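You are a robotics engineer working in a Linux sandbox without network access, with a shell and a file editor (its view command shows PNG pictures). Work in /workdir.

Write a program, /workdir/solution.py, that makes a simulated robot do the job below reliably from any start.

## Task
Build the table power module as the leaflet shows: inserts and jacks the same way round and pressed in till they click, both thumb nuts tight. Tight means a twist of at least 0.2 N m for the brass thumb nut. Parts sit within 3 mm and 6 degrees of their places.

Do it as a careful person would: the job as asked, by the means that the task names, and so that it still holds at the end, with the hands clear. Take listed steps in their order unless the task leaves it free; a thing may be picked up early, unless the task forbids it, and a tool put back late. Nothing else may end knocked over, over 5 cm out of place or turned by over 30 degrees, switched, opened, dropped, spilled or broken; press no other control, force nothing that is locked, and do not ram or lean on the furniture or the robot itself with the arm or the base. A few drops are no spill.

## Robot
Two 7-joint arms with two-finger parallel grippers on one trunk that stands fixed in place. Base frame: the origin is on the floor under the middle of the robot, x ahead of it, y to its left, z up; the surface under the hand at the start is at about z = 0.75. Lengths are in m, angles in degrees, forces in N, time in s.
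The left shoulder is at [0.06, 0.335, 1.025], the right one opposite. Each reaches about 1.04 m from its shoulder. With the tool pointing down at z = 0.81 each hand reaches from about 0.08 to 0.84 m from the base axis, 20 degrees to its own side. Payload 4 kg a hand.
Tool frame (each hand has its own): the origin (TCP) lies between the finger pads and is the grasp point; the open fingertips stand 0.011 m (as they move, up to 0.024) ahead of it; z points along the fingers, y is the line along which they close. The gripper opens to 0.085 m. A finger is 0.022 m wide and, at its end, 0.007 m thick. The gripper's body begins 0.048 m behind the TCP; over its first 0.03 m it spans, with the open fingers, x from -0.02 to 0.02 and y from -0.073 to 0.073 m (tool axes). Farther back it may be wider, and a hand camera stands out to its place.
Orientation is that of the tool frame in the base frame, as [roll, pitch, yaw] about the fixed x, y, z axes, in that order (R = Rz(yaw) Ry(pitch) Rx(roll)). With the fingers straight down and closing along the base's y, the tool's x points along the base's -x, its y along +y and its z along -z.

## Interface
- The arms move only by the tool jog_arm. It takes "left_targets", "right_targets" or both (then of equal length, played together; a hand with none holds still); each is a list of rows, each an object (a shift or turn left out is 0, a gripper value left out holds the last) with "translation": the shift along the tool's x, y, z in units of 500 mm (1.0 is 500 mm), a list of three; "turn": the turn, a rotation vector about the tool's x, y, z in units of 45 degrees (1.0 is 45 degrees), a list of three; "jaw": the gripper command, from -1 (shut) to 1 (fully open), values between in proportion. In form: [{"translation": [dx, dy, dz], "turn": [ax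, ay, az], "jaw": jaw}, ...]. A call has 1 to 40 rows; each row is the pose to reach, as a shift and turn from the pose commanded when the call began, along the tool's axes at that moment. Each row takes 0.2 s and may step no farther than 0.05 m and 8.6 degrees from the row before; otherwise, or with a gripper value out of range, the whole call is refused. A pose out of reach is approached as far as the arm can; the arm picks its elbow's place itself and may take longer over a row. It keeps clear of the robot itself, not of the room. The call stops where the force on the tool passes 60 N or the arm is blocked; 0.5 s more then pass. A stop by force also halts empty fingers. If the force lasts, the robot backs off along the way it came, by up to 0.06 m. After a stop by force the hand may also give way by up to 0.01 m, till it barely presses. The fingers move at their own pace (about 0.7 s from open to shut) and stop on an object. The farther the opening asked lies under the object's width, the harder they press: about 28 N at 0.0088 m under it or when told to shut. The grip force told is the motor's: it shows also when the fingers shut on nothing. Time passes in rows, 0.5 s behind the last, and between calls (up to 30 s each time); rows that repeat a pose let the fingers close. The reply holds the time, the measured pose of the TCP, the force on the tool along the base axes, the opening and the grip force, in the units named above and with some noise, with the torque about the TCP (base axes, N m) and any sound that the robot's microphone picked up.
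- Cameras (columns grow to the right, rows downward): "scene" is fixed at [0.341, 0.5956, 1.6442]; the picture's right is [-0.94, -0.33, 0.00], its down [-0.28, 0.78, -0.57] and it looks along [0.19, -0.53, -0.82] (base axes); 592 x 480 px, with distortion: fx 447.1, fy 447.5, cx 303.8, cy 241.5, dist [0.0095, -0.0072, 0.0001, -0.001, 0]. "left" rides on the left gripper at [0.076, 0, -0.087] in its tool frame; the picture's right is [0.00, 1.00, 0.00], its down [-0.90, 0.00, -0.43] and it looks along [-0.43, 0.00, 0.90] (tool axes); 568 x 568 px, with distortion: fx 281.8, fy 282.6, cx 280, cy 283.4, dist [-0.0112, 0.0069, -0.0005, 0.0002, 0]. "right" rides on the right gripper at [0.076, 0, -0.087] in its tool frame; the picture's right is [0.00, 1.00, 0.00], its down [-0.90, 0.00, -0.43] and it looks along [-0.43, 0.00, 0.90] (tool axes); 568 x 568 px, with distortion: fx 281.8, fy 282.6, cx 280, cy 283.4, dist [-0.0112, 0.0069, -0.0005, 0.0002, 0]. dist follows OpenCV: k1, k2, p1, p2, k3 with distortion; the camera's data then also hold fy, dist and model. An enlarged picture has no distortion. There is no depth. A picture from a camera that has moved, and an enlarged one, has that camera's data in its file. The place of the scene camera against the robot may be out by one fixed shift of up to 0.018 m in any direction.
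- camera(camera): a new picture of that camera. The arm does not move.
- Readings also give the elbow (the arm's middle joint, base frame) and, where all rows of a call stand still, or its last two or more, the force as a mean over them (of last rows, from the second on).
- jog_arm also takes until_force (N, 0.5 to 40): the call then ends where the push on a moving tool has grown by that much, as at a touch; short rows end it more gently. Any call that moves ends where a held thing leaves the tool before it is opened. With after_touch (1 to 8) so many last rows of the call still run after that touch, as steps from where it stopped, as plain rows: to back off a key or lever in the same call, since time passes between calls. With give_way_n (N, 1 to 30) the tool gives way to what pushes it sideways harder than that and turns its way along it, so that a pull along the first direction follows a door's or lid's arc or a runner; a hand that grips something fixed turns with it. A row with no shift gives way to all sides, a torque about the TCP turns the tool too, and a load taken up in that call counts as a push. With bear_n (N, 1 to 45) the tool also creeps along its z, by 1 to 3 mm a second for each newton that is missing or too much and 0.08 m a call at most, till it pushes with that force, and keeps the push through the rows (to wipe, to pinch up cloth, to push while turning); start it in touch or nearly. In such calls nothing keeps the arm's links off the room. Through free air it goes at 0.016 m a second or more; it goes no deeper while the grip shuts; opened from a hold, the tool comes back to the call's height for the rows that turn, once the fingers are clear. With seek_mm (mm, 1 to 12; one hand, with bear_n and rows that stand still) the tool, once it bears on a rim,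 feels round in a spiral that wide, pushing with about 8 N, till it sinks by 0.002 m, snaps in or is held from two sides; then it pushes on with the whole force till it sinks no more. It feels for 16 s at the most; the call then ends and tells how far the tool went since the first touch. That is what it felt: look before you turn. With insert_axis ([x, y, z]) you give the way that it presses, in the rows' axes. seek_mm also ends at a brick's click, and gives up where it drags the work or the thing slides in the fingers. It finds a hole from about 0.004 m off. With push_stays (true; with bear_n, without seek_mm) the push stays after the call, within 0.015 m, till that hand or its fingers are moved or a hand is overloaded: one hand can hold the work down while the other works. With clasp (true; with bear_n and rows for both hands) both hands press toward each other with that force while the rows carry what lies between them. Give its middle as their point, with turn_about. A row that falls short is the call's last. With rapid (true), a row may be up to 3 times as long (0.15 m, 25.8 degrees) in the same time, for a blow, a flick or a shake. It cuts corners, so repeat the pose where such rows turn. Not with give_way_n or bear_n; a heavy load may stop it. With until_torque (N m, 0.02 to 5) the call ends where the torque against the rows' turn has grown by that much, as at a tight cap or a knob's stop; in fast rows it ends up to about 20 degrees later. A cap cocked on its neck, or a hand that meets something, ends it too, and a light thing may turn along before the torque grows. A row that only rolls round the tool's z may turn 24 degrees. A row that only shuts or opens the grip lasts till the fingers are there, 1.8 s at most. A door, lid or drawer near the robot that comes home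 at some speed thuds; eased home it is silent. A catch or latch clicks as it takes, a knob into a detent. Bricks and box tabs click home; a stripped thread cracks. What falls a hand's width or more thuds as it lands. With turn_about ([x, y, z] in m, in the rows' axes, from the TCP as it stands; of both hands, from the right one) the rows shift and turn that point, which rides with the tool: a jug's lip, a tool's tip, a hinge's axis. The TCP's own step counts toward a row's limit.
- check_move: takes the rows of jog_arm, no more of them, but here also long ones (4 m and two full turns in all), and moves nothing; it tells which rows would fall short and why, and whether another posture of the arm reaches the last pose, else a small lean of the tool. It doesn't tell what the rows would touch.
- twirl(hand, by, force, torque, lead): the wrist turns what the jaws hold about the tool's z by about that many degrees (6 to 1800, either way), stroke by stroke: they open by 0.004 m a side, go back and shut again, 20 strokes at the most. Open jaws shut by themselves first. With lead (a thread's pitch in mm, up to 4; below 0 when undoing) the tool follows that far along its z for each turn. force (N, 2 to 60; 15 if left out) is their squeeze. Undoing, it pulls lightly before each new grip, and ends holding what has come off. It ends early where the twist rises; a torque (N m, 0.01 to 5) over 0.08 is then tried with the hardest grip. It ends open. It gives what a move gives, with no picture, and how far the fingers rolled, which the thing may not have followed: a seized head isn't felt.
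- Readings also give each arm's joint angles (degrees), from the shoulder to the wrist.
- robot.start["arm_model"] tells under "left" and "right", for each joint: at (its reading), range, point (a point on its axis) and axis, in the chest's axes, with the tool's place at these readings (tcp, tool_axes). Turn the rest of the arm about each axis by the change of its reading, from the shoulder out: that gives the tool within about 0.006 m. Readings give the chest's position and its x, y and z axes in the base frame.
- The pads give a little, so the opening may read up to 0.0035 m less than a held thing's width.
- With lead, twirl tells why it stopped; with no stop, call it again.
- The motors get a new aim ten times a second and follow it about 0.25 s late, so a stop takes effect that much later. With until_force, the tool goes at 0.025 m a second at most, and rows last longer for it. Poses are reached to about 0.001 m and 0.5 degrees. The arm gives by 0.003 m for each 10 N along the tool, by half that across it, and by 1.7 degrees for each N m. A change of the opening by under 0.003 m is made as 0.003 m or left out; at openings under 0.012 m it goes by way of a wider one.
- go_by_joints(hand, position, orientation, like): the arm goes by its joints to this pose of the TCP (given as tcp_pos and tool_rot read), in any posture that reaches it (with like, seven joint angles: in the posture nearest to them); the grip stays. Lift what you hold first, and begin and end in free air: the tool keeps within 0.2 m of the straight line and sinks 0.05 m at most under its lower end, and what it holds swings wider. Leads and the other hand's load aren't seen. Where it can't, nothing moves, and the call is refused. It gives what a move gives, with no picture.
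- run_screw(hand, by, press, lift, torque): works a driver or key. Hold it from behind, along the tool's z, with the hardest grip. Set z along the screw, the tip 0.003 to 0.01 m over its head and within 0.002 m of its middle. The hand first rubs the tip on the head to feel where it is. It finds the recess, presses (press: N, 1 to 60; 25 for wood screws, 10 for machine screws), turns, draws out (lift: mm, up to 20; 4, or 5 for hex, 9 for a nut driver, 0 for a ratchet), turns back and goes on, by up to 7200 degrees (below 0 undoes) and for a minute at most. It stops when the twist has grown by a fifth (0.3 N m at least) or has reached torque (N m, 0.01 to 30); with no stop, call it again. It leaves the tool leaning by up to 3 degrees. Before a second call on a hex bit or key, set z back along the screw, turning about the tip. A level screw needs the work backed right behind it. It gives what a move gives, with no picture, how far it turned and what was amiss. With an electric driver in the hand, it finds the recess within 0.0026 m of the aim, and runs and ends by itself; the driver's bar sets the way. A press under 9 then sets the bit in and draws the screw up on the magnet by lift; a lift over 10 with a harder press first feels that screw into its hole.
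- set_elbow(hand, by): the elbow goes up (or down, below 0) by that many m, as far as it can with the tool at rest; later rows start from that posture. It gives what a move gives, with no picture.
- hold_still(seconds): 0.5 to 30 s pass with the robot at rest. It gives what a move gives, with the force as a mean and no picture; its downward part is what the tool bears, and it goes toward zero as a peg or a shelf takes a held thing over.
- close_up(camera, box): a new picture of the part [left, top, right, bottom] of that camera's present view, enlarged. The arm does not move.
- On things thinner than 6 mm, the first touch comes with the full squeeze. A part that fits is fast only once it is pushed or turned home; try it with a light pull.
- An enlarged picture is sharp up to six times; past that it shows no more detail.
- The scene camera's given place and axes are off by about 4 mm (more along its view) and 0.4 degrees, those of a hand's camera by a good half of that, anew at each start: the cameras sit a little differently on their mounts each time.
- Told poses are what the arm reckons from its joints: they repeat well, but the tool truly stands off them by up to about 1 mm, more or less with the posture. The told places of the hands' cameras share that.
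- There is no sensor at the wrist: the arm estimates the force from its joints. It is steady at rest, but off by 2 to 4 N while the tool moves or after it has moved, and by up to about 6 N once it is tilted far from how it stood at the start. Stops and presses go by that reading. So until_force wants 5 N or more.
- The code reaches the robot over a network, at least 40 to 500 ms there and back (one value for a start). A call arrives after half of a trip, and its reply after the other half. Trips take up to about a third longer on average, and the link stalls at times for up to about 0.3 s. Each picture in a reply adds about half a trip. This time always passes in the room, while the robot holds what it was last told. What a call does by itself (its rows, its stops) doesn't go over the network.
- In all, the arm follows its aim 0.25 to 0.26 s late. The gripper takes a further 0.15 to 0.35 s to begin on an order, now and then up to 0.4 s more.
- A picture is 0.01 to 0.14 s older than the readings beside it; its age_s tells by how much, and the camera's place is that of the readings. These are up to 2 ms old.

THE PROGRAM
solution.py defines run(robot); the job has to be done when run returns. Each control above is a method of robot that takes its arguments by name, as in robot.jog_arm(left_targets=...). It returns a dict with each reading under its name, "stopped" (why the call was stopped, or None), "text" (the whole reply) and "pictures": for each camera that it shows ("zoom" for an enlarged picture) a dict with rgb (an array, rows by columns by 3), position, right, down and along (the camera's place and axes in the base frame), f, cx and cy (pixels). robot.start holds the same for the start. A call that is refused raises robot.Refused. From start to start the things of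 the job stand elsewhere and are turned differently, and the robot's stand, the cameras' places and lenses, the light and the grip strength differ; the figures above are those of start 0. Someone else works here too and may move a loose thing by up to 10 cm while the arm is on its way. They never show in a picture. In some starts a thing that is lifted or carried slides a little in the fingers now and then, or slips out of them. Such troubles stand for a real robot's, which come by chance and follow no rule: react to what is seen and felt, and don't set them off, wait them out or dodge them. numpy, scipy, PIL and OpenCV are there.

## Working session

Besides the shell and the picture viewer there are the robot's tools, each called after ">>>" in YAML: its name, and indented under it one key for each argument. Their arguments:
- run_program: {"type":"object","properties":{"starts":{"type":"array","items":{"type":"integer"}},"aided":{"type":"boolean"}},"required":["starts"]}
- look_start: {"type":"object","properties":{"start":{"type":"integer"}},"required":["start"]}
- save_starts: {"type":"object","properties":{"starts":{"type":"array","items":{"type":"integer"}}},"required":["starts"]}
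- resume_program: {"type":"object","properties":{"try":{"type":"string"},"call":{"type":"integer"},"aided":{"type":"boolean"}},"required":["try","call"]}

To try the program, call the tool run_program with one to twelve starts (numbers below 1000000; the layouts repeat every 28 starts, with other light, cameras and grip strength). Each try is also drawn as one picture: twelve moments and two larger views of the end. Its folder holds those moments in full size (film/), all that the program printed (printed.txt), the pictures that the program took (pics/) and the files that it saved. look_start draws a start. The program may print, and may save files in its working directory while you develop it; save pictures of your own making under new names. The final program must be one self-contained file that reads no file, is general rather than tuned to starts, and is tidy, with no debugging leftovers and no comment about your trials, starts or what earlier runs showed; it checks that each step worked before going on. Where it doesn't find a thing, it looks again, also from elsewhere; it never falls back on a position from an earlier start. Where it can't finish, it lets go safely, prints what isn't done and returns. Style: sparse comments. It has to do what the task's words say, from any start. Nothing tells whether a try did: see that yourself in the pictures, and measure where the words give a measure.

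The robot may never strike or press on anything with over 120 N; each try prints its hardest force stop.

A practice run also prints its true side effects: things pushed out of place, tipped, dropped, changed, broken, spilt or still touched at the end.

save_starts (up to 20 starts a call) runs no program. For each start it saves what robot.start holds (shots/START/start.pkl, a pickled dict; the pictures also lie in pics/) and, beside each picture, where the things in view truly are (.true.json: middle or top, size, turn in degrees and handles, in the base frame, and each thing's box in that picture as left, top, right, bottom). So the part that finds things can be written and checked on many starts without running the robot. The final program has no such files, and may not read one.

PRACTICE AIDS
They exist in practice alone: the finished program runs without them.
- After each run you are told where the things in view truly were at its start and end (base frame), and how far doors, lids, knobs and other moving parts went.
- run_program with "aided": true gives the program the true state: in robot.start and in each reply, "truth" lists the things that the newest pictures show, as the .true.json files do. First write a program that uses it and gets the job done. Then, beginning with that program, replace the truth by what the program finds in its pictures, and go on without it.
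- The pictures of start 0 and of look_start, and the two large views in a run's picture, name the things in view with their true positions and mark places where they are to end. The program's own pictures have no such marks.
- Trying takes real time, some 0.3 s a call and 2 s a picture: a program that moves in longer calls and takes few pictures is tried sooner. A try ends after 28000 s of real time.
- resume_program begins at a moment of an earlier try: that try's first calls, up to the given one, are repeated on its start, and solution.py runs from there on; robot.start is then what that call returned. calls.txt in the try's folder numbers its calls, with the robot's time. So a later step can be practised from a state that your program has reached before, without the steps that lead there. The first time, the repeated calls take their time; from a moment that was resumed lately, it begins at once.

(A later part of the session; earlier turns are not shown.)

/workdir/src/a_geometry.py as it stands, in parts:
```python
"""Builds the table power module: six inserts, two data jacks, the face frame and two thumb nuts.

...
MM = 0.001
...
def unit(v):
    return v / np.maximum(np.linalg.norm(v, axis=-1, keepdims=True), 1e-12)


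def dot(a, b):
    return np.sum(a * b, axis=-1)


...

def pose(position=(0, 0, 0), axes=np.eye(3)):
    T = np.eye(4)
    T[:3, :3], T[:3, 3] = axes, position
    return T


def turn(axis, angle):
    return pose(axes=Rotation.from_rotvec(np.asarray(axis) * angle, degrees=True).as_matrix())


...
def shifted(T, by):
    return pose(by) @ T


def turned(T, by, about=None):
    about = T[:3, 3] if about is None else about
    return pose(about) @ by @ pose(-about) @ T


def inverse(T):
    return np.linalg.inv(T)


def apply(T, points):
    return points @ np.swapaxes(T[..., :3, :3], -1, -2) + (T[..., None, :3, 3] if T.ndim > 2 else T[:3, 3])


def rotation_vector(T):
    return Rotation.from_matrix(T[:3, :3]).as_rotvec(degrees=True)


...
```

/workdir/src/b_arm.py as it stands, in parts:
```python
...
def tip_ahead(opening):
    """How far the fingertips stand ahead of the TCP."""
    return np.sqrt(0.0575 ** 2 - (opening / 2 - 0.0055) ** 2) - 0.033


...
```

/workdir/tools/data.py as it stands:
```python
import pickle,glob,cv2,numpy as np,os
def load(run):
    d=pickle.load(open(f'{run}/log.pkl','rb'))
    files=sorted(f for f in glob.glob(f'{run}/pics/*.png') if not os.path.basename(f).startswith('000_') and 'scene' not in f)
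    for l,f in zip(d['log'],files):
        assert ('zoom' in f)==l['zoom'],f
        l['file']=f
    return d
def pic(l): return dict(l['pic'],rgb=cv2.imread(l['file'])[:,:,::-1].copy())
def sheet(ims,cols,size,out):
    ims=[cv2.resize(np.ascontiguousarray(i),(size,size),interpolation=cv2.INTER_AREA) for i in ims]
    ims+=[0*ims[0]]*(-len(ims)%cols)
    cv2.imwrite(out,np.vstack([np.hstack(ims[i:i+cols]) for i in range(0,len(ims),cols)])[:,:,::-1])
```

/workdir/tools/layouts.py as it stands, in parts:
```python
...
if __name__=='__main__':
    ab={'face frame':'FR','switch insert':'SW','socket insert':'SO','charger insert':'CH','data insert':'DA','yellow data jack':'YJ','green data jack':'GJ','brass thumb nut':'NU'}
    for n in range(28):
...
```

View /workdir/view/a.png

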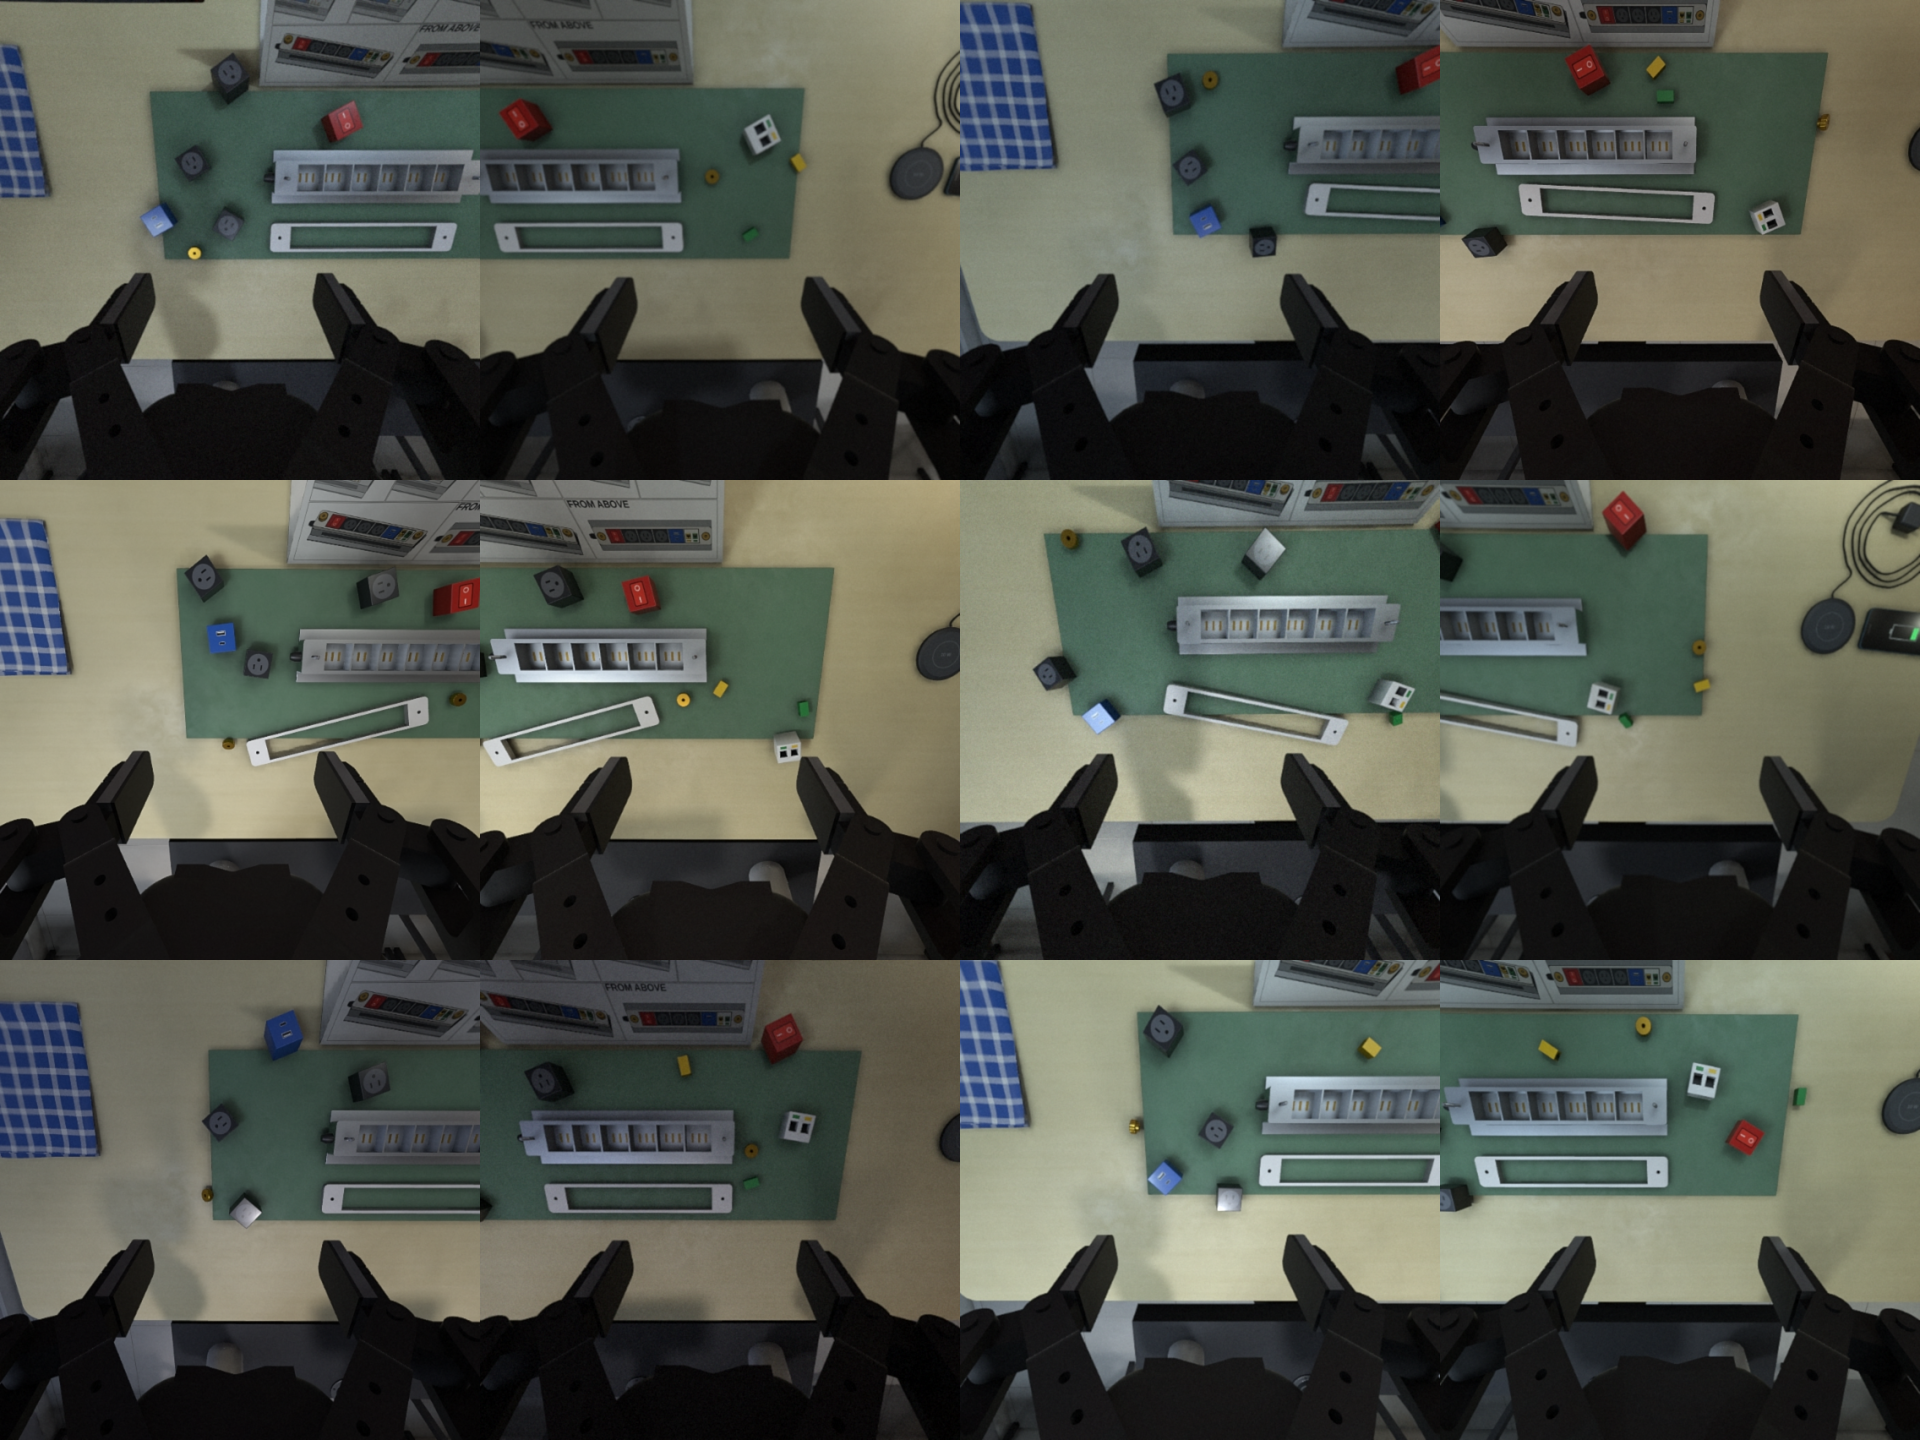

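View /workdir/view/b.png

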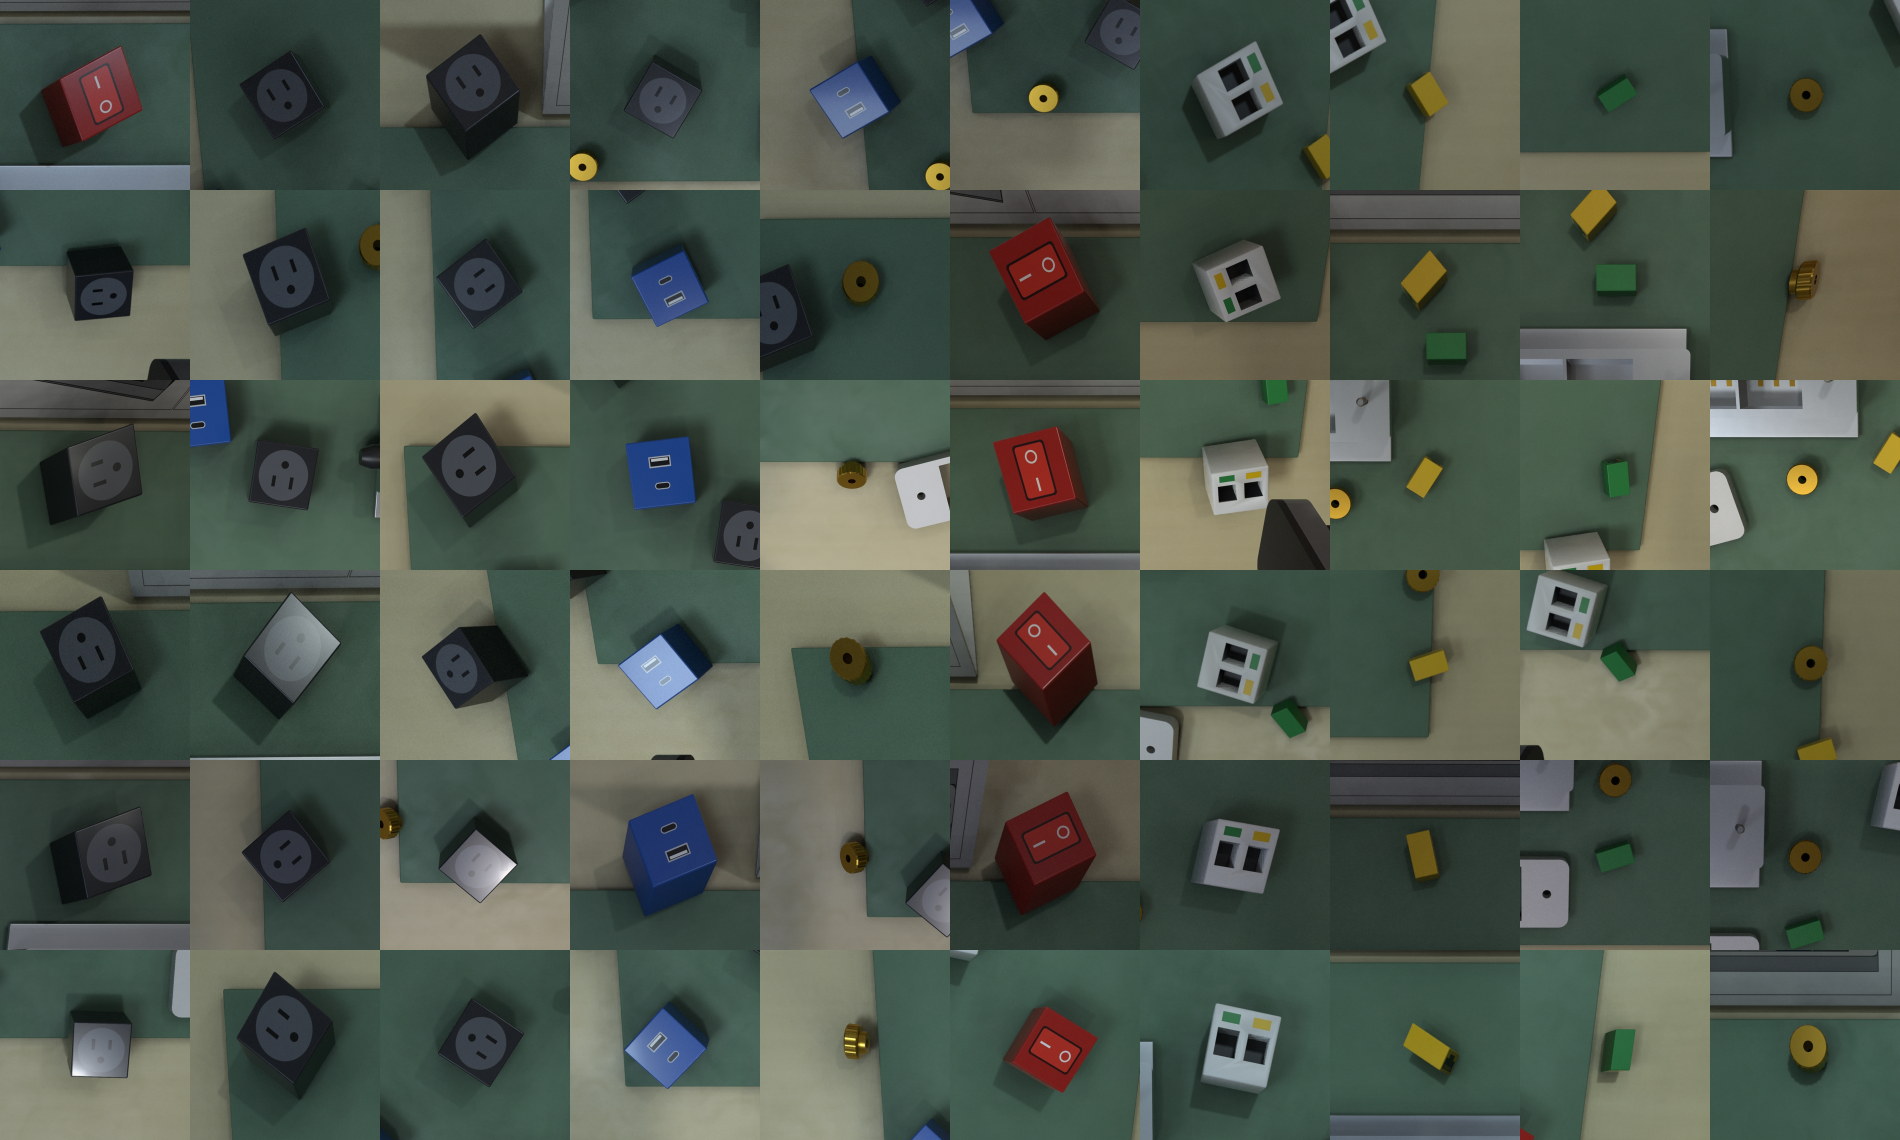

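```bash
cd /workdir; python3 - <<'E'
import sys; sys.path.insert(0,'/workdir/tools')
from data import *
ims=[]
for r in sorted(glob.glob('runs/014_*')):
    d=load(r)
    for l in d['log']:
        if l['tag'] in('far','near') and 'nut' in l['thing']['name'] and l['thing']['tilt']>5:
            im=pic(l)['rgb']; ims.append(im[184:384,184:384] if l['tag']=='far' else im[100:468,100:468]); print(l['tag'],l['thing'])
ims=[np.clip(255*(i/255.)**0.7,0,255).astype('u1') for i in ims]
sheet(ims,4,400,'view/a.png')
E
```

```text
far {'name': 'brass thumb nut', 'centre': [0.697, -0.458, 0.761], 'size': [0.026, 0.026, 0.015], 'yaw': -69.0, 'tilt': 49, 'foot_top_z': [0.744, 0.778]}
near {'name': 'brass thumb nut', 'centre': [0.697, -0.458, 0.761], 'size': [0.026, 0.026, 0.015], 'yaw': -69.0, 'tilt': 49, 'foot_top_z': [0.744, 0.778]}
far {'name': 'brass thumb nut', 'centre': [0.432, 0.312, 0.761], 'size': [0.026, 0.026, 0.015], 'yaw': 154.0, 'tilt': 34, 'foot_top_z': [0.745, 0.776]}
near {'name': 'brass thumb nut', 'centre': [0.432, 0.312, 0.761], 'size': [0.026, 0.026, 0.015], 'yaw': 154.0, 'tilt': 34, 'foot_top_z': [0.745, 0.776]}
far {'name': 'brass thumb nut', 'centre': [0.497, 0.357, 0.761], 'size': [0.026, 0.026, 0.015], 'yaw': -68.0, 'tilt': 48, 'foot_top_z': [0.744, 0.778]}
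near {'name': 'brass thumb nut', 'centre': [0.497, 0.357, 0.761], 'size': [0.026, 0.026, 0.015], 'yaw': -68.0, 'tilt': 48, 'foot_top_z': [0.744, 0.778]}
far {'name': 'brass thumb nut', 'centre': [0.622, 0.414, 0.763], 'size': [0.026, 0.026, 0.015], 'yaw': 174.0, 'tilt': 90, 'foot_top_z': [0.745, 0.781]}
near {'name': 'brass thumb nut', 'centre': [0.622, 0.414, 0.763], 'size': [0.026, 0.026, 0.015], 'yaw': 174.0, 'tilt': 90, 'foot_top_z': [0.745, 0.781]}
```

View /workdir/view/a.png

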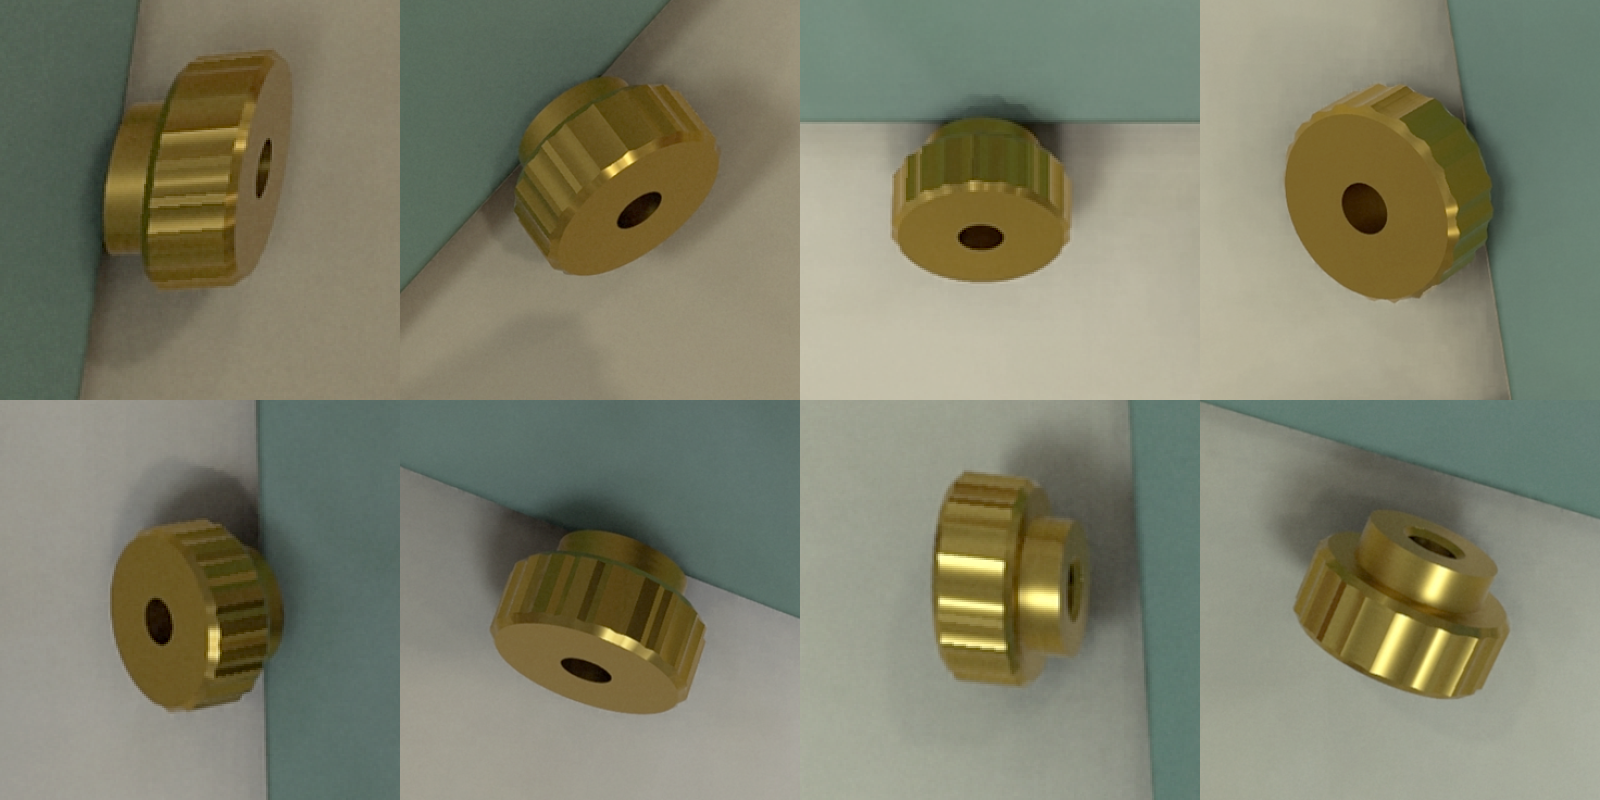

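```bash
cd /workdir && cat > src/c_shapes.py <<'E'


# ---------------------------------------------------------------- shapes
# Every part has the channel's axes when it is in place: x away from the labelled side, y towards the gland, z up.

BODY, MARK = 0, 1


class Shape:
    """Edge points to match with pictures, and boxes for what a thing hides and blocks. Sizes are given in mm."""

    def __init__(self, size, spacing):
        self.half = np.array(size) * MM / 2
        self.spacing = spacing
        self.rows, self.boxes, self.rods = [], [], []

    def edge(self, point, along, face, other, radius=0, sign=0, group=BODY):
        self.rows.append([*(np.array(point) * MM), *along, *face, *other, radius * MM, sign, group])

    def spread(self, length):
        count = max(1, round(length / self.spacing))
        return ((np.arange(count) + 0.5) / count - 0.5) * length

    def block(self, centre, size, yaw=0):
        self.boxes.append((pose(np.array(centre) * MM) @ turn(Z, yaw), np.array(size) * MM / 2))
        return self

    def cuboid(self, radius):
        axes, inner = np.eye(3), self.half / MM - radius
        for i, a, b in itertools.product(range(3), (-1, 1), (-1, 1)):
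            face, other = a * axes[(i + 1) % 3], b * axes[(i + 2) % 3]
            for s in self.spread(2 * inner[i] - 1):
                self.edge((face + other) * inner + s * axes[i], axes[i], face, other, radius)
        return self.block((0, 0, 0), 2 * self.half / MM)

    def outline(self, centre, size, corner=0.0, wall=0, face=1, **look):
        """A level rounded rectangle; wall is 1 on a body, -1 on a hole, 0 on a print; sign 1 is lighter outside."""
        inner = np.array([size[0] / 2 - corner, size[1] / 2 - corner, 0])
        points = []
        for quarter in range(4):
            axes = turn(Z, 90 * quarter)[:3, :3]
            out, along = axes[:, 0], axes[:, 1]
            length = 2 * inner @ np.abs(along)
            if length > 0.9:
                points += [(out * (inner + corner) + s * along, out) for s in self.spread(length - 0.4)]
            if corner:
                for angle in self.spread(corner * np.pi / 2) / corner + np.pi / 4:
                    slant = np.cos(angle) * out + np.sin(angle) * along
                    points.append(((out + along) * inner + corner * slant, slant))
        for point, out in points:
            self.edge(point + centre, np.cross(Z, out), face * Z, wall * out if wall else face * Z, **look)
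        return self

    def circle(self, centre, radius, **look):
        return self.outline(centre, (2 * radius, 2 * radius), radius, **look)

    def mark(self, x, y, size, sign, corner=0.0):
        return self.outline((x, y, self.half[2] / MM), size, corner, sign=sign, group=MARK)

    def rod(self, x, y, radius, low, high):
        """An upright cylinder, of which the two flanks show."""
        self.rods += [(x * MM, y * MM, ((low + high) / 2 + s) * MM, side * radius * MM)
                      for s in self.spread(high - low) for side in (-1, 1)]
        for yaw in (0, 45, 90, 135):
            self.block((x, y, (low + high) / 2), (1.94 * radius, 0.8 * radius, high - low), yaw)
        return self

    def done(self):
        rows = np.array(self.rows)
        self.points, self.along, self.face, self.other = (rows[:, i:i + 3] for i in (0, 3, 6, 9))
        self.radius, self.sign, self.group = rows[:, 12:].T
        self.rods = np.array(self.rods).reshape(-1, 4)
        return self

    def edges(self, T, eye):
        """Edge points seen from the eye: place, sideways direction, polarity, group, weight (0 where hidden)."""
        eye = apply(inverse(T), eye)
        sight = unit(eye - self.points)
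        facing, beside = dot(self.face, sight), dot(self.other, sight)
        across = unit(np.cross(self.along, sight))
        middle = unit(self.face + self.other)
        rim = np.minimum(facing, beside) < 0.05
        outward = across * np.sign(dot(across, middle))[:, None]
        points = self.points + self.radius[:, None] * np.where(rim[:, None], outward, middle)
        weight = (np.maximum(facing, beside) > np.where(self.group == MARK, 0.3, 0.05)) \
            * np.where(rim | (self.radius == 0), 1.0, 0.4) * np.linalg.norm(np.cross(self.along, sight), axis=1) ** 2
        sign, group = self.sign, self.group
        if len(self.rods):
            sight = unit(eye - self.rods[:, :3])
            flank = np.cross(Z, sight)
            points = np.vstack([points, self.rods[:, :3] + self.rods[:, 3:] * unit(flank)])
            across = np.vstack([across, unit(flank)])
            weight = np.concatenate([weight, dot(flank, flank)])
            sign, group = (np.concatenate([v, np.zeros(len(flank))]) for v in (sign, group))
        if len(self.boxes) > 1:
            weight = weight * ~hidden(points, eye, self.boxes, -0.5 * MM)
        keep = weight > 0.05
        return apply(T, points[keep]), across[keep] @ T[:3, :3].T, sign[keep], group[keep], weight[keep]

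    def placed(self, T):
        return [(T @ B, half) for B, half in self.boxes]

    def corners(self, T):
        signs = np.array(list(itertools.product((-1, 1), repeat=3)))
        return np.vstack([apply(B, signs * half) for B, half in self.placed(T)])


def hidden(points, eye, boxes, grow=0.0):
    """Which points have a box between them and the eye."""
    if not boxes:
        return np.zeros(len(points), bool)
    back = inverse(np.array([B for B, _ in boxes]))
    half = np.array([h for _, h in boxes])[:, None] + grow
    start = apply(back, points)
    way = apply(back, eye[None]) - start + 1e-9
    near, far = (-np.sign(way) * half - start) / way, (np.sign(way) * half - start) / way
    return (np.maximum(near.max(-1), 0) < np.minimum(far.min(-1), 1)).any(0)


def distance(points, boxes):
    """Distance from each point to the nearest box; negative inside one."""
    nearest = np.full(points.shape[:-1], np.inf)
    for B, half in boxes:
        q = np.abs((points - B[:3, 3]) @ B[:3, :3]) - half
        nearest = np.minimum(nearest, np.linalg.norm(np.maximum(q, 0), axis=-1) + np.minimum(q.max(-1), 0))
    return nearest


def insert_shape():
    return Shape((45, 45, 38), 1.6).cuboid(1.0)


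def jack_shape():
    jack = Shape((16.6, 14.6, 28), 1.0).cuboid(0.6)
    for (x, y), (dx, dy), length in (((5.6, 0), (0, 1), 12), ((1.6, 6), (-1, 0), 8), ((1.6, -6), (1, 0), 8),
                                     ((-2.4, 4.5), (0, -1), 3), ((-2.4, -4.5), (0, -1), 3), ((-5.8, 0), (0, -1), 6),
                                     ((-4.1, 3), (-1, 0), 3.4), ((-4.1, -3), (1, 0), 3.4)):
        for s in jack.spread(length - 0.4):
            jack.edge((x + s * dx, y + s * dy, 14), (dx, dy, 0), Z, Z, sign=1, group=MARK)
    return jack.done()


def nut_shape():
    nut = Shape((26, 26, 15), 1.2).rod(0, 0, 12.75, -1, 6.5).rod(0, 0, 8, -7.5, -2)
    nut.circle((0, 0, 6.5), 11.8, wall=1, radius=1).circle((0, 0, -1), 11.8, wall=1, face=-1, radius=1)
    nut.circle((0, 0, -7.5), 8, wall=1, face=-1)
    return nut.circle((0, 0, 7.5), 3.3, sign=1, group=MARK).circle((0, 0, -7.5), 3.3, face=-1, sign=-1, group=MARK).done()


def frame_shape():
    frame = Shape((58, 364, 12), 3.0)
    for face in (-1, 1):
        frame.outline((0, 0, 6 * face), (58, 364), 8.5, wall=1, face=face)
        frame.outline((0, 0, 6 * face), (46.3, 286.6), wall=-1, face=face)
    frame.spacing = 1.0
    for side in (-1, 1):
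        frame.block((26.07 * side, 0, 0), (5.85, 350, 12)).block((0, 162.6 * side, 0), (55, 38.7, 12))
        frame.circle((0, 164 * side, 6), 3.6, sign=1, group=MARK)
        frame.circle((0, 164 * side, -6), 3.6, face=-1, sign=-1, group=MARK)
    return frame.done()


BAYS = [(2.5 - i) * 48 for i in range(6)]
STUDS = (164, -164)


def channel_shape():
    """The origin is in the middle of the channel's top."""
    channel = Shape((96, 364, 76), 3.0)
    channel.outline((0, 0, 0), (58, 364), 5, wall=1).outline((0, 0, -35), (96, 364), wall=1)
    channel.block((0, 0, -36.5), (96, 364, 3)).block((0, 191, -19), (22, 18, 22))
    for y in BAYS:
        channel.outline((0, y, 0), (45.5, 45.5), wall=-1).block((0, y - 24, -13), (46, 2.5, 26))
        for offset in (-11, 0, 11):
            channel.outline((0, y + offset, -25.7), (14, 3.6), group=MARK)
    channel.spacing = 1.5
    for y in STUDS:
        side = np.sign(y)
        channel.block((25.87 * side, 0, -18), (6.25, 356, 36)).block((0, 162.3 * side, -18), (56, 39.2, 36))
        channel.rod(0, y, 3, 0, 27).circle((0, y, 28), 2)
    return channel.done()


def board_shape():
    board = Shape((310, 800, 8), 6.0).block((0, 0, 0), (310, 800, 8))
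    return board.outline((0, 0, 4), (310, 800), wall=1).done()


SHAPES = {
    'switch': insert_shape().mark(0, 0, (34.4, 22), 1, 3).mark(0, 0, (31.8, 19.3), -1, 2).mark(8.7, 0, (8.3, 1.5), -1)
    .mark(-8.5, 0, (8.2, 8.2), -1, 4.1).mark(-8.5, 0, (6, 6), 1, 3).done(),
    'socket': insert_shape().mark(0, 0, (36.4, 36.4), -1, 18.2).mark(4.6, 6.4, (8.7, 2.6), 1)
    .mark(4.6, -6.5, (7.8, 2.6), 1).mark(-7.8, 0, (5.6, 5.6), 1, 2.8).done(),
    'charger': insert_shape().mark(8.3, 0, (7.3, 15.6), -1).mark(8.3, 0, (5.5, 13.8), 1)
    .mark(-8.1, 0, (4.8, 11), -1, 2.4).mark(-8.1, 0, (3.4, 9.6), 1, 1.7).done(),
    'data': insert_shape().mark(0, 10.5, (17.2, 15.2), 1).mark(0, -10.5, (17.2, 15.2), 1)
    .mark(-15.5, 10.5, (6, 12), 0).mark(-15.5, -10.5, (6, 12), 0).done(),
    'yellow jack': jack_shape(), 'green jack': jack_shape(), 'nut': nut_shape(), 'frame': frame_shape(),
    'channel': channel_shape(), 'board': board_shape(),
}


def hand_boxes(opening):
    """The gripper, its camera and the wrist, in the tool frame."""
    tip, side = tip_ahead(opening) / MM, opening / MM / 2
    hand = Shape((0, 0, 0), 1)
    for s in (-1, 1):
        hand.block((0, s * (side + 3.5), tip - 7), (22, 7, 14)).block((0, s * (side + 5.5), tip - 26), (22, 11, 24))
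        hand.block((0, s * (side + 13), tip - 49), (27, 28, 22)).block((0, s * (side / 2 + 30), -63), (40, 44, 30))
    return hand.block((0, 0, -95), (76, 100, 54)).block((0, 0, -235), (90, 90, 230)).boxes
E
cat > src/d_vision.py <<'E'


# ---------------------------------------------------------------- pictures

FREE = (0.02, 0.02, 0.02, 30, 30, 30)
LEVEL = (0.02, 0.02, 1e-6, 1e-4, 1e-4, 30)


class View:
    """A picture from a hand's camera, with the boxes that hide things in it."""

    def __init__(self, picture, tool, opening, mount=None):
        self.picture, self.tool, self.opening = picture, tool, opening
        self.rgb = np.asarray(picture['rgb'], np.float32)
        axes = np.stack([picture['right'], picture['down'], picture['along']], 1)
        self.told = pose(picture['position'], Rotation.from_matrix(axes).as_matrix())
        self.camera = self.told if mount is None else self.told @ mount
        self.fingers = [(tool @ B, half + 1.5 * MM) for B, half in hand_boxes(opening)]
        self.slopes = {}

    @property
    def eye(self):
        return self.camera[:3, 3]

    def pixels(self, points):
        p = self.picture
        local = (points - self.eye) @ self.camera[:3, :3]
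        x, y = np.moveaxis(np.clip(local[..., :2] / np.maximum(local[..., 2:], 1e-4), -2, 2), -1, 0)
        if p.get('dist') is not None:
            k1, k2, p1, p2, k3 = p['dist']
            r = x * x + y * y
            radial = 1 + r * (k1 + r * (k2 + r * k3))
            x, y = x * radial + 2 * p1 * x * y + p2 * (r + 2 * x * x), y * radial + p1 * (r + 2 * y * y) + 2 * p2 * x * y
        return np.stack([p['cx'] + p['f'] * x, p['cy'] + p.get('fy', p['f']) * y], -1) - PIXEL_ORIGIN

    def grain(self, point):
        """The size of a pixel at that point."""
        return max((point - self.eye) @ self.camera[:3, 2], 0.02) / self.picture['f']

    def inside(self, points):
        uv = self.pixels(points)
        return np.all((uv > 4) & (uv < np.array(self.rgb.shape[1::-1]) - 5), -1)

    def shows(self, points, boxes=()):
        return self.inside(points) & ~hidden(points, self.eye, self.fingers + list(boxes))

    def sample(self, image, points):
        uv = self.pixels(points).astype(np.float32)
        return cv2.remap(image, uv, None, cv2.INTER_LINEAR, borderMode=cv2.BORDER_REPLICATE)

    def onto(self, points, height):
        """Where the sight lines through the points meet a level plane."""
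        return self.eye + (points - self.eye) * (height - self.eye[2]) / (points[..., 2:] - self.eye[2])

    def gradient(self, blur):
        if blur not in self.slopes:
            across, down = gradients(self.rgb, blur)
            self.slopes[blur] = across, down, noise_level(across, down)
        return self.slopes[blur]


PIXEL_ORIGIN = 0.5


def gradients(rgb, blur):
    smooth = cv2.GaussianBlur(np.sqrt(rgb + 6), (0, 0), blur)
    return [cv2.Sobel(smooth, -1, *order, scale=blur / 8) for order in ((1, 0), (0, 1))]


def noise_level(across, down):
    return max(2.5 * float(np.median(np.sqrt(np.sum(across[::3, ::3] ** 2 + down[::3, ::3] ** 2, -1)))), 0.03)


def find_edges(view, shape, T, reach, boxes=()):
    """For each visible edge point of the shape, the sideways offset and clearness of the best edge within reach."""
    points, across, sign, group, weight = shape.edges(T, view.eye)
    seen = view.shows(points, boxes)
    points, across, sign, group, weight = (v[seen] for v in (points, across, sign, group, weight))
    if len(points) < 8:
        return None
    grain = view.grain(points.mean(0))
    reach = max(reach, 1.6 * grain)
    blur = max([b for b in (1.5, 3) if b * grain < reach / 3.5], default=0.9)
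    step = max(0.6 * blur * grain, reach / 20)
    offsets = step * np.arange(-np.ceil(reach / step) - 1, np.ceil(reach / step) + 1.5)
    samples = points[:, None] + offsets[:, None] * across[:, None]
    gx, gy, noise = view.gradient(blur)
    gx, gy = view.sample(gx, samples), view.sample(gy, samples)
    tangent = unit(view.pixels(points + 1e-4 * np.cross(across, unit(points - view.eye))) - view.pixels(points))
    tx, ty = tangent.T[:, :, None, None]
    normal = tangent[:, ::-1] * [-1, 1]
    flip = np.sign(dot(normal, view.pixels(points + 1e-4 * across) - view.pixels(points)))
    over, along = tx * gy - ty * gx, tx * gx + ty * gy
    strength = np.linalg.norm(over, axis=-1)
    clear = np.maximum(strength - 1.5 * np.linalg.norm(along, axis=-1), 0)
    clear = clear ** 2 / (clear ** 2 + noise ** 2) * (over.sum(-1) * (sign * flip)[:, None] >= 0)
    peak = (strength[:, 1:-1] >= strength[:, :-2]) & (strength[:, 1:-1] > strength[:, 2:])
    merit = peak * clear[:, 1:-1] * (strength[:, 1:-1] + 1e-6) ** 0.25 * np.exp(-(offsets[1:-1] / reach) ** 2)
    rows, best = np.arange(len(points)), merit.argmax(1) + 1
    before, top, after = (strength[rows, best + i] for i in (-1, 0, 1))
    offset = offsets[best] + step * np.clip(0.5 * (after - before) / (2 * top - before - after + 1e-9), -0.5, 0.5)
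    return dict(points=points, across=across, group=group, weight=weight, offset=offset, reach=reach, grain=grain,
                clear=clear[rows, best] * (merit.max(1) > 0))


def motion_rows(edges, origin, axes):
    """How the edge points move sideways for each shift along and turn about the axes."""
    return np.hstack([edges['across'] @ axes, np.cross(edges['points'] - origin, edges['across']) @ axes * np.pi / 180])


def solve_robustly(rows, offset, weight, scale, stiffness, so_far):
    change = np.zeros(rows.shape[1])
    for shrink in (1.0, 0.6, 0.4, 0.3):
        trust = weight / (1 + ((offset - rows @ change) / (scale * shrink)) ** 2) ** 2 / (0.5 * MM) ** 2
        change = np.linalg.solve(rows.T @ (rows * trust[:, None]) + np.diag(stiffness),
                                 rows.T @ (trust * offset) - stiffness * so_far)
    return change


class Fit:
    """A pose with the share of body and mark edges that were found there, and the evidence in all."""

    def __init__(self, kind, T, views, boxes=()):
        self.kind, self.pose = kind, T
        hits, seen = np.zeros(2), np.zeros(2)
        for view in views:
            edges = find_edges(view, SHAPES[kind], T, 0.7 * MM, boxes)
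            if edges is not None:
                hit = edges['clear'] * np.exp(-(edges['offset'] / max(0.55 * MM, 1.1 * edges['grain'])) ** 4)
                group = edges['group'].astype(int)
                hits += np.bincount(group, edges['weight'] * hit, 2)
                seen += np.bincount(group, edges['weight'], 2)
        self.seen = seen * SHAPES[kind].spacing
        self.body, self.mark = hits / np.maximum(seen, 1)
        self.evidence = np.sum(hits - 0.4 * seen) * SHAPES[kind].spacing


def refine(kind, T, views, spread=FREE, axes=np.eye(3), reaches=(3, 2, 1.3, 0.8, 0.6), boxes=()):
    """Fits the pose to the edges in the views; spread is how far it may stray along and about the axes."""
    total = np.zeros(6)
    for reach in reaches:
        found = [e for e in (find_edges(v, SHAPES[kind], T, reach * MM, boxes) for v in views) if e is not None]
        if not found:
            break
        change = solve_robustly(np.vstack([motion_rows(e, T[:3, 3], axes) for e in found]),
                                np.concatenate([e['offset'] for e in found]),
                                np.concatenate([e['weight'] * e['clear'] for e in found]),
                                np.concatenate([e['reach'] + 0 * e['offset'] for e in found]),
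                                1 / np.square(spread), total)
        total += change
        T = shifted(turned(T, turn(axes @ change[3:], 1)), axes @ change[:3])
    return Fit(kind, T, views, boxes)


def calibrate(views, channel, board, boxes=()):
    """Finds how the camera sits on its mount from views of the channel and the board taken from several sides."""
    mount, total = np.eye(4), np.zeros(12)
    poses = [channel, board]
    stiffness = 1 / np.square([0.003] * 3 + [0.3] * 3 + [0.01, 0.01, 2] * 2)
    for reach in (6, 4, 2.5, 1.5, 1, 0.7, 0.6):
        rows, offset, weight, scale = [], [], [], []
        for view, (i, kind) in itertools.product(views, enumerate(('channel', 'board'))):
            view.camera = view.told @ mount
            edges = find_edges(view, SHAPES[kind], poses[i], reach * MM, boxes)
            if edges is not None:
                block = np.zeros((len(edges['offset']), 12))
                block[:, :6] = -motion_rows(edges, view.eye, view.camera[:3, :3])
                block[:, 6 + 3 * i:9 + 3 * i] = motion_rows(edges, poses[i][:3, 3], np.eye(3))[:, [0, 1, 5]]
                rows.append(block)
                offset.append(edges['offset'])
                weight.append(edges['weight'] * edges['clear'] * min(1, 0.5 * MM / edges['grain']) * (1 - 0.7 * i))
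                scale.append(edges['reach'] + 0 * edges['offset'])
        change = solve_robustly(np.vstack(rows), *map(np.concatenate, (offset, weight, scale)), stiffness, total)
        total += change
        mount = mount @ pose(change[:3]) @ turn(change[3:6], 1)
        poses = [shifted(turned(T, turn(Z, yaw)), [x, y, 0]) for T, (x, y, yaw) in zip(poses, change[6:].reshape(2, 3))]
    for view in views:
        view.camera = view.told @ mount
    return mount, poses[0], poses[1]
E
cat > tools/dev.py <<'E'
import sys,os,time; sys.path.insert(0,'/workdir/tools')
from data import *
for f in sorted(glob.glob('/workdir/src/[a-f]_*.py')): exec(compile(open(f).read(),f,'exec'))
np.set_printoptions(suppress=True,precision=2,linewidth=200)
KIND={'face frame':'frame','switch insert':'switch','socket insert':'socket','charger insert':'charger','data insert':'data','yellow data jack':'yellow jack','green data jack':'green jack','brass thumb nut':'nut','power module channel':'channel','green work board':'board'}
def mkview(l,mount=None): return View(pic(l),l['tool'],l['opening'],mount)
def draw(view,kind,T,im=None,boxes=(),gam=0.7):
    if im is None: im=np.ascontiguousarray((255*(view.rgb/255)**gam).astype('u1'))
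    p,a,s,g,w=SHAPES[kind].edges(T,view.eye); ok=view.shows(p,boxes)
    for q,gg in zip(view.pixels(p[ok]),g[ok]): cv2.circle(im,(int(round(q[0]*16)),int(round(q[1]*16))),20,(255,0,255) if gg==0 else (0,255,255),-1,cv2.LINE_AA,4)
    return im
def label(im,s,y=20): cv2.putText(im,s,(4,y),0,0.75,(255,255,0),2); return im
def truepose(t):
    k=KIND[t['name']]; c=np.array(t['centre'])
    if k=='channel': return pose([c[0],c[1]-0.009,0.796])
    T=pose(c)@turn(Z,t['yaw'])
    if 'jack' in k: T=T@turn(Y,-90)
    return T@turn(Z,90)
E
cat > /tmp/t1.py <<'E'
exec(open('/workdir/tools/dev.py').read())
ims=[];M={}
for r in sorted(glob.glob('runs/014_*')):
    d=load(r); tr={KIND.get(t['name']):t for t in d['truth']}
    C=truepose(tr['channel']); B=shifted(C,[-0.01,0,-0.042])
    for arm in('left','right'):
        V=[mkview(l) for l in d['log'] if l['arm']==arm and l['tag'] in('cal','calz','survey')]
        t=time.time(); m,c,b=calibrate(V,C,B); M[r,arm]=m
        print(r[-3:],arm[0],m[:3,3]*1e3,rotation_vector(m),'ch',(c-C)[:2,3]*1e3,rotation_vector(c)[2].round(2),'bd',(b-B)[:2,3]*1e3,[round(float(Fit('channel',c,[v]).body),2) for v in V],round(time.time()-t,1))
        if len(ims)<6: ims+=[draw(v,'board',b,draw(v,'channel',c)) for v in V[1:]]
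pickle.dump(M,open('/tmp/mounts.pkl','wb'))
sheet(ims,3,568,'view/a.png')
E
python3 /tmp/t1.py
```

```text
Traceback (most recent call last):
  File "/tmp/t1.py", line 1, in <module>
    exec(open('/workdir/tools/dev.py').read())
    ~~~~^^^^^^^^^^^^^^^^^^^^^^^^^^^^^^^^^^^^^^
  File "<string>", line 3, in <module>
  File "/workdir/src/c_shapes.py", line 198, in <module>
    'yellow jack': jack_shape(), 'green jack': jack_shape(), 'nut': nut_shape(), 'frame': frame_shape(),
                                                                    ~~~~~~~~~^^
  File "/workdir/src/c_shapes.py", line 145, in nut_shape
    nut.circle((0, 0, 6.5), 11.8, wall=1, radius=1).circle((0, 0, -1), 11.8, wall=1, face=-1, radius=1)
    ~~~~~~~~~~^^^^^^^^^^^^^^^^^^^^^^^^^^^^^^^^^^^^^
TypeError: Shape.circle() got multiple values for argument 'radius'
```

View /workdir/view/a.png

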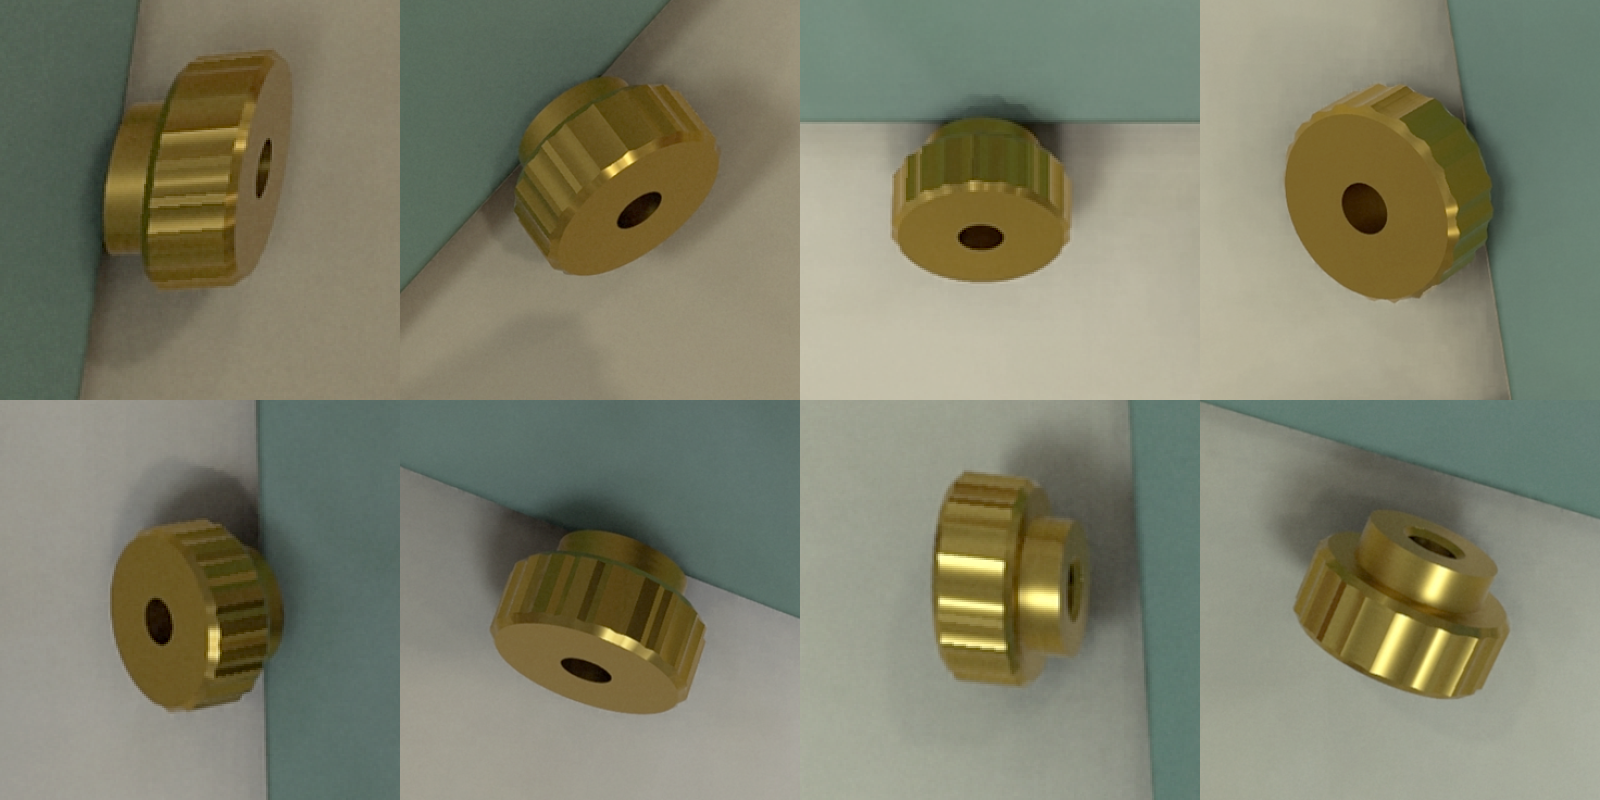

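```bash
cd /workdir && sed -i 's/other, radius=0, sign=0/other, bevel=0, sign=0/; s/\*other, radius \* MM, sign/*other, bevel * MM, sign/; s/, radius=1)/, bevel=1)/g; s/self\.radius/self.bevel/g' src/c_shapes.py && python3 /tmp/t1.py
```

```text
112 l [ 1.74  1.35 -4.74] [ 0.21 -0.11  0.06] ch [-0.07  0.35] -0.15 bd [1.12 0.02] [0.7, 0.74, 0.75, 0.76, 0.77, 0.74, 0.8] 0.7
112 r [-1.22  0.5  -0.41] [0.12 0.07 0.06] ch [ 1.09 -0.37] 0.06 bd [2.14 0.62] [0.68, 0.71, 0.8, 0.74, 0.83, 0.71, 0.79] 0.7
113 l [-0.69  0.64 -1.56] [-0.1  -0.24  0.02] ch [-0.49 -0.26] -0.1 bd [ 0.28 -0.22] [0.58, 0.72, 0.79, 0.66, 0.77, 0.63, 0.77] 0.6
113 r [-0.66  2.8  -1.23] [-0.05 -0.15  0.16] ch [0.6  1.06] 0.02 bd [0.92 1.67] [0.76, 0.76, 0.8, 0.73, 0.74, 0.66, 0.71] 0.7
115 l [ 0.71  2.75 -1.78] [ 0.24  0.29 -0.17] ch [ 0.85 -0.05] 0.01 bd [1.51 0.18] [0.77, 0.79, 0.85, 0.76, 0.78, 0.72, 0.84] 0.7
115 r [ 1.82 -0.01  0.84] [ 0.05 -0.18 -0.04] ch [-0.7   1.04] 0.05 bd [-0.21  1.39] [0.75, 0.78, 0.81, 0.73, 0.76, 0.66, 0.75] 0.7
117 l [-0.98  0.32  1.  ] [ 0.04 -0.17  0.5 ] ch [1.33 1.5 ] -0.19 bd [2.9  0.99] [0.66, 0.71, 0.71, 0.7, 0.81, 0.61, 0.8] 0.6
117 r [-0.72  0.47 -1.96] [-0.02 -0.12 -0.18] ch [ 0.86 -0.86] 0.12 bd [ 1.61 -0.69] [0.68, 0.7, 0.82, 0.74, 0.81, 0.71, 0.78] 0.6
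119 l [ 0.52 -1.66  0.74] [ 0.02 -0.21 -0.12] ch [-0.46  0.  ] -0.09 bd [ 0.19 -0.19] [0.73, 0.8, 0.86, 0.79, 0.81, 0.78, 0.86] 0.7
119 r [ 0.95 -1.6  -0.42] [ 0.05 -0.02  0.11] ch [0.73 0.52] -0.01 bd [1.46 2.12] [0.69, 0.7, 0.78, 0.68, 0.73, 0.67, 0.69] 0.7
126 l [-1.01  0.42  1.42] [-0.11 -0.13  0.08] ch [ 0.35 -0.37] -0.05 bd [ 1.03 -0.64] [0.71, 0.77, 0.8, 0.75, 0.78, 0.75, 0.84] 0.7
126 r [-0.06  0.75 -1.74] [ 0.2  -0.08 -0.21] ch [-1.5 -1. ] 0.07 bd [-0.81 -0.61] [0.76, 0.75, 0.83, 0.76, 0.8, 0.73, 0.78] 0.7
```

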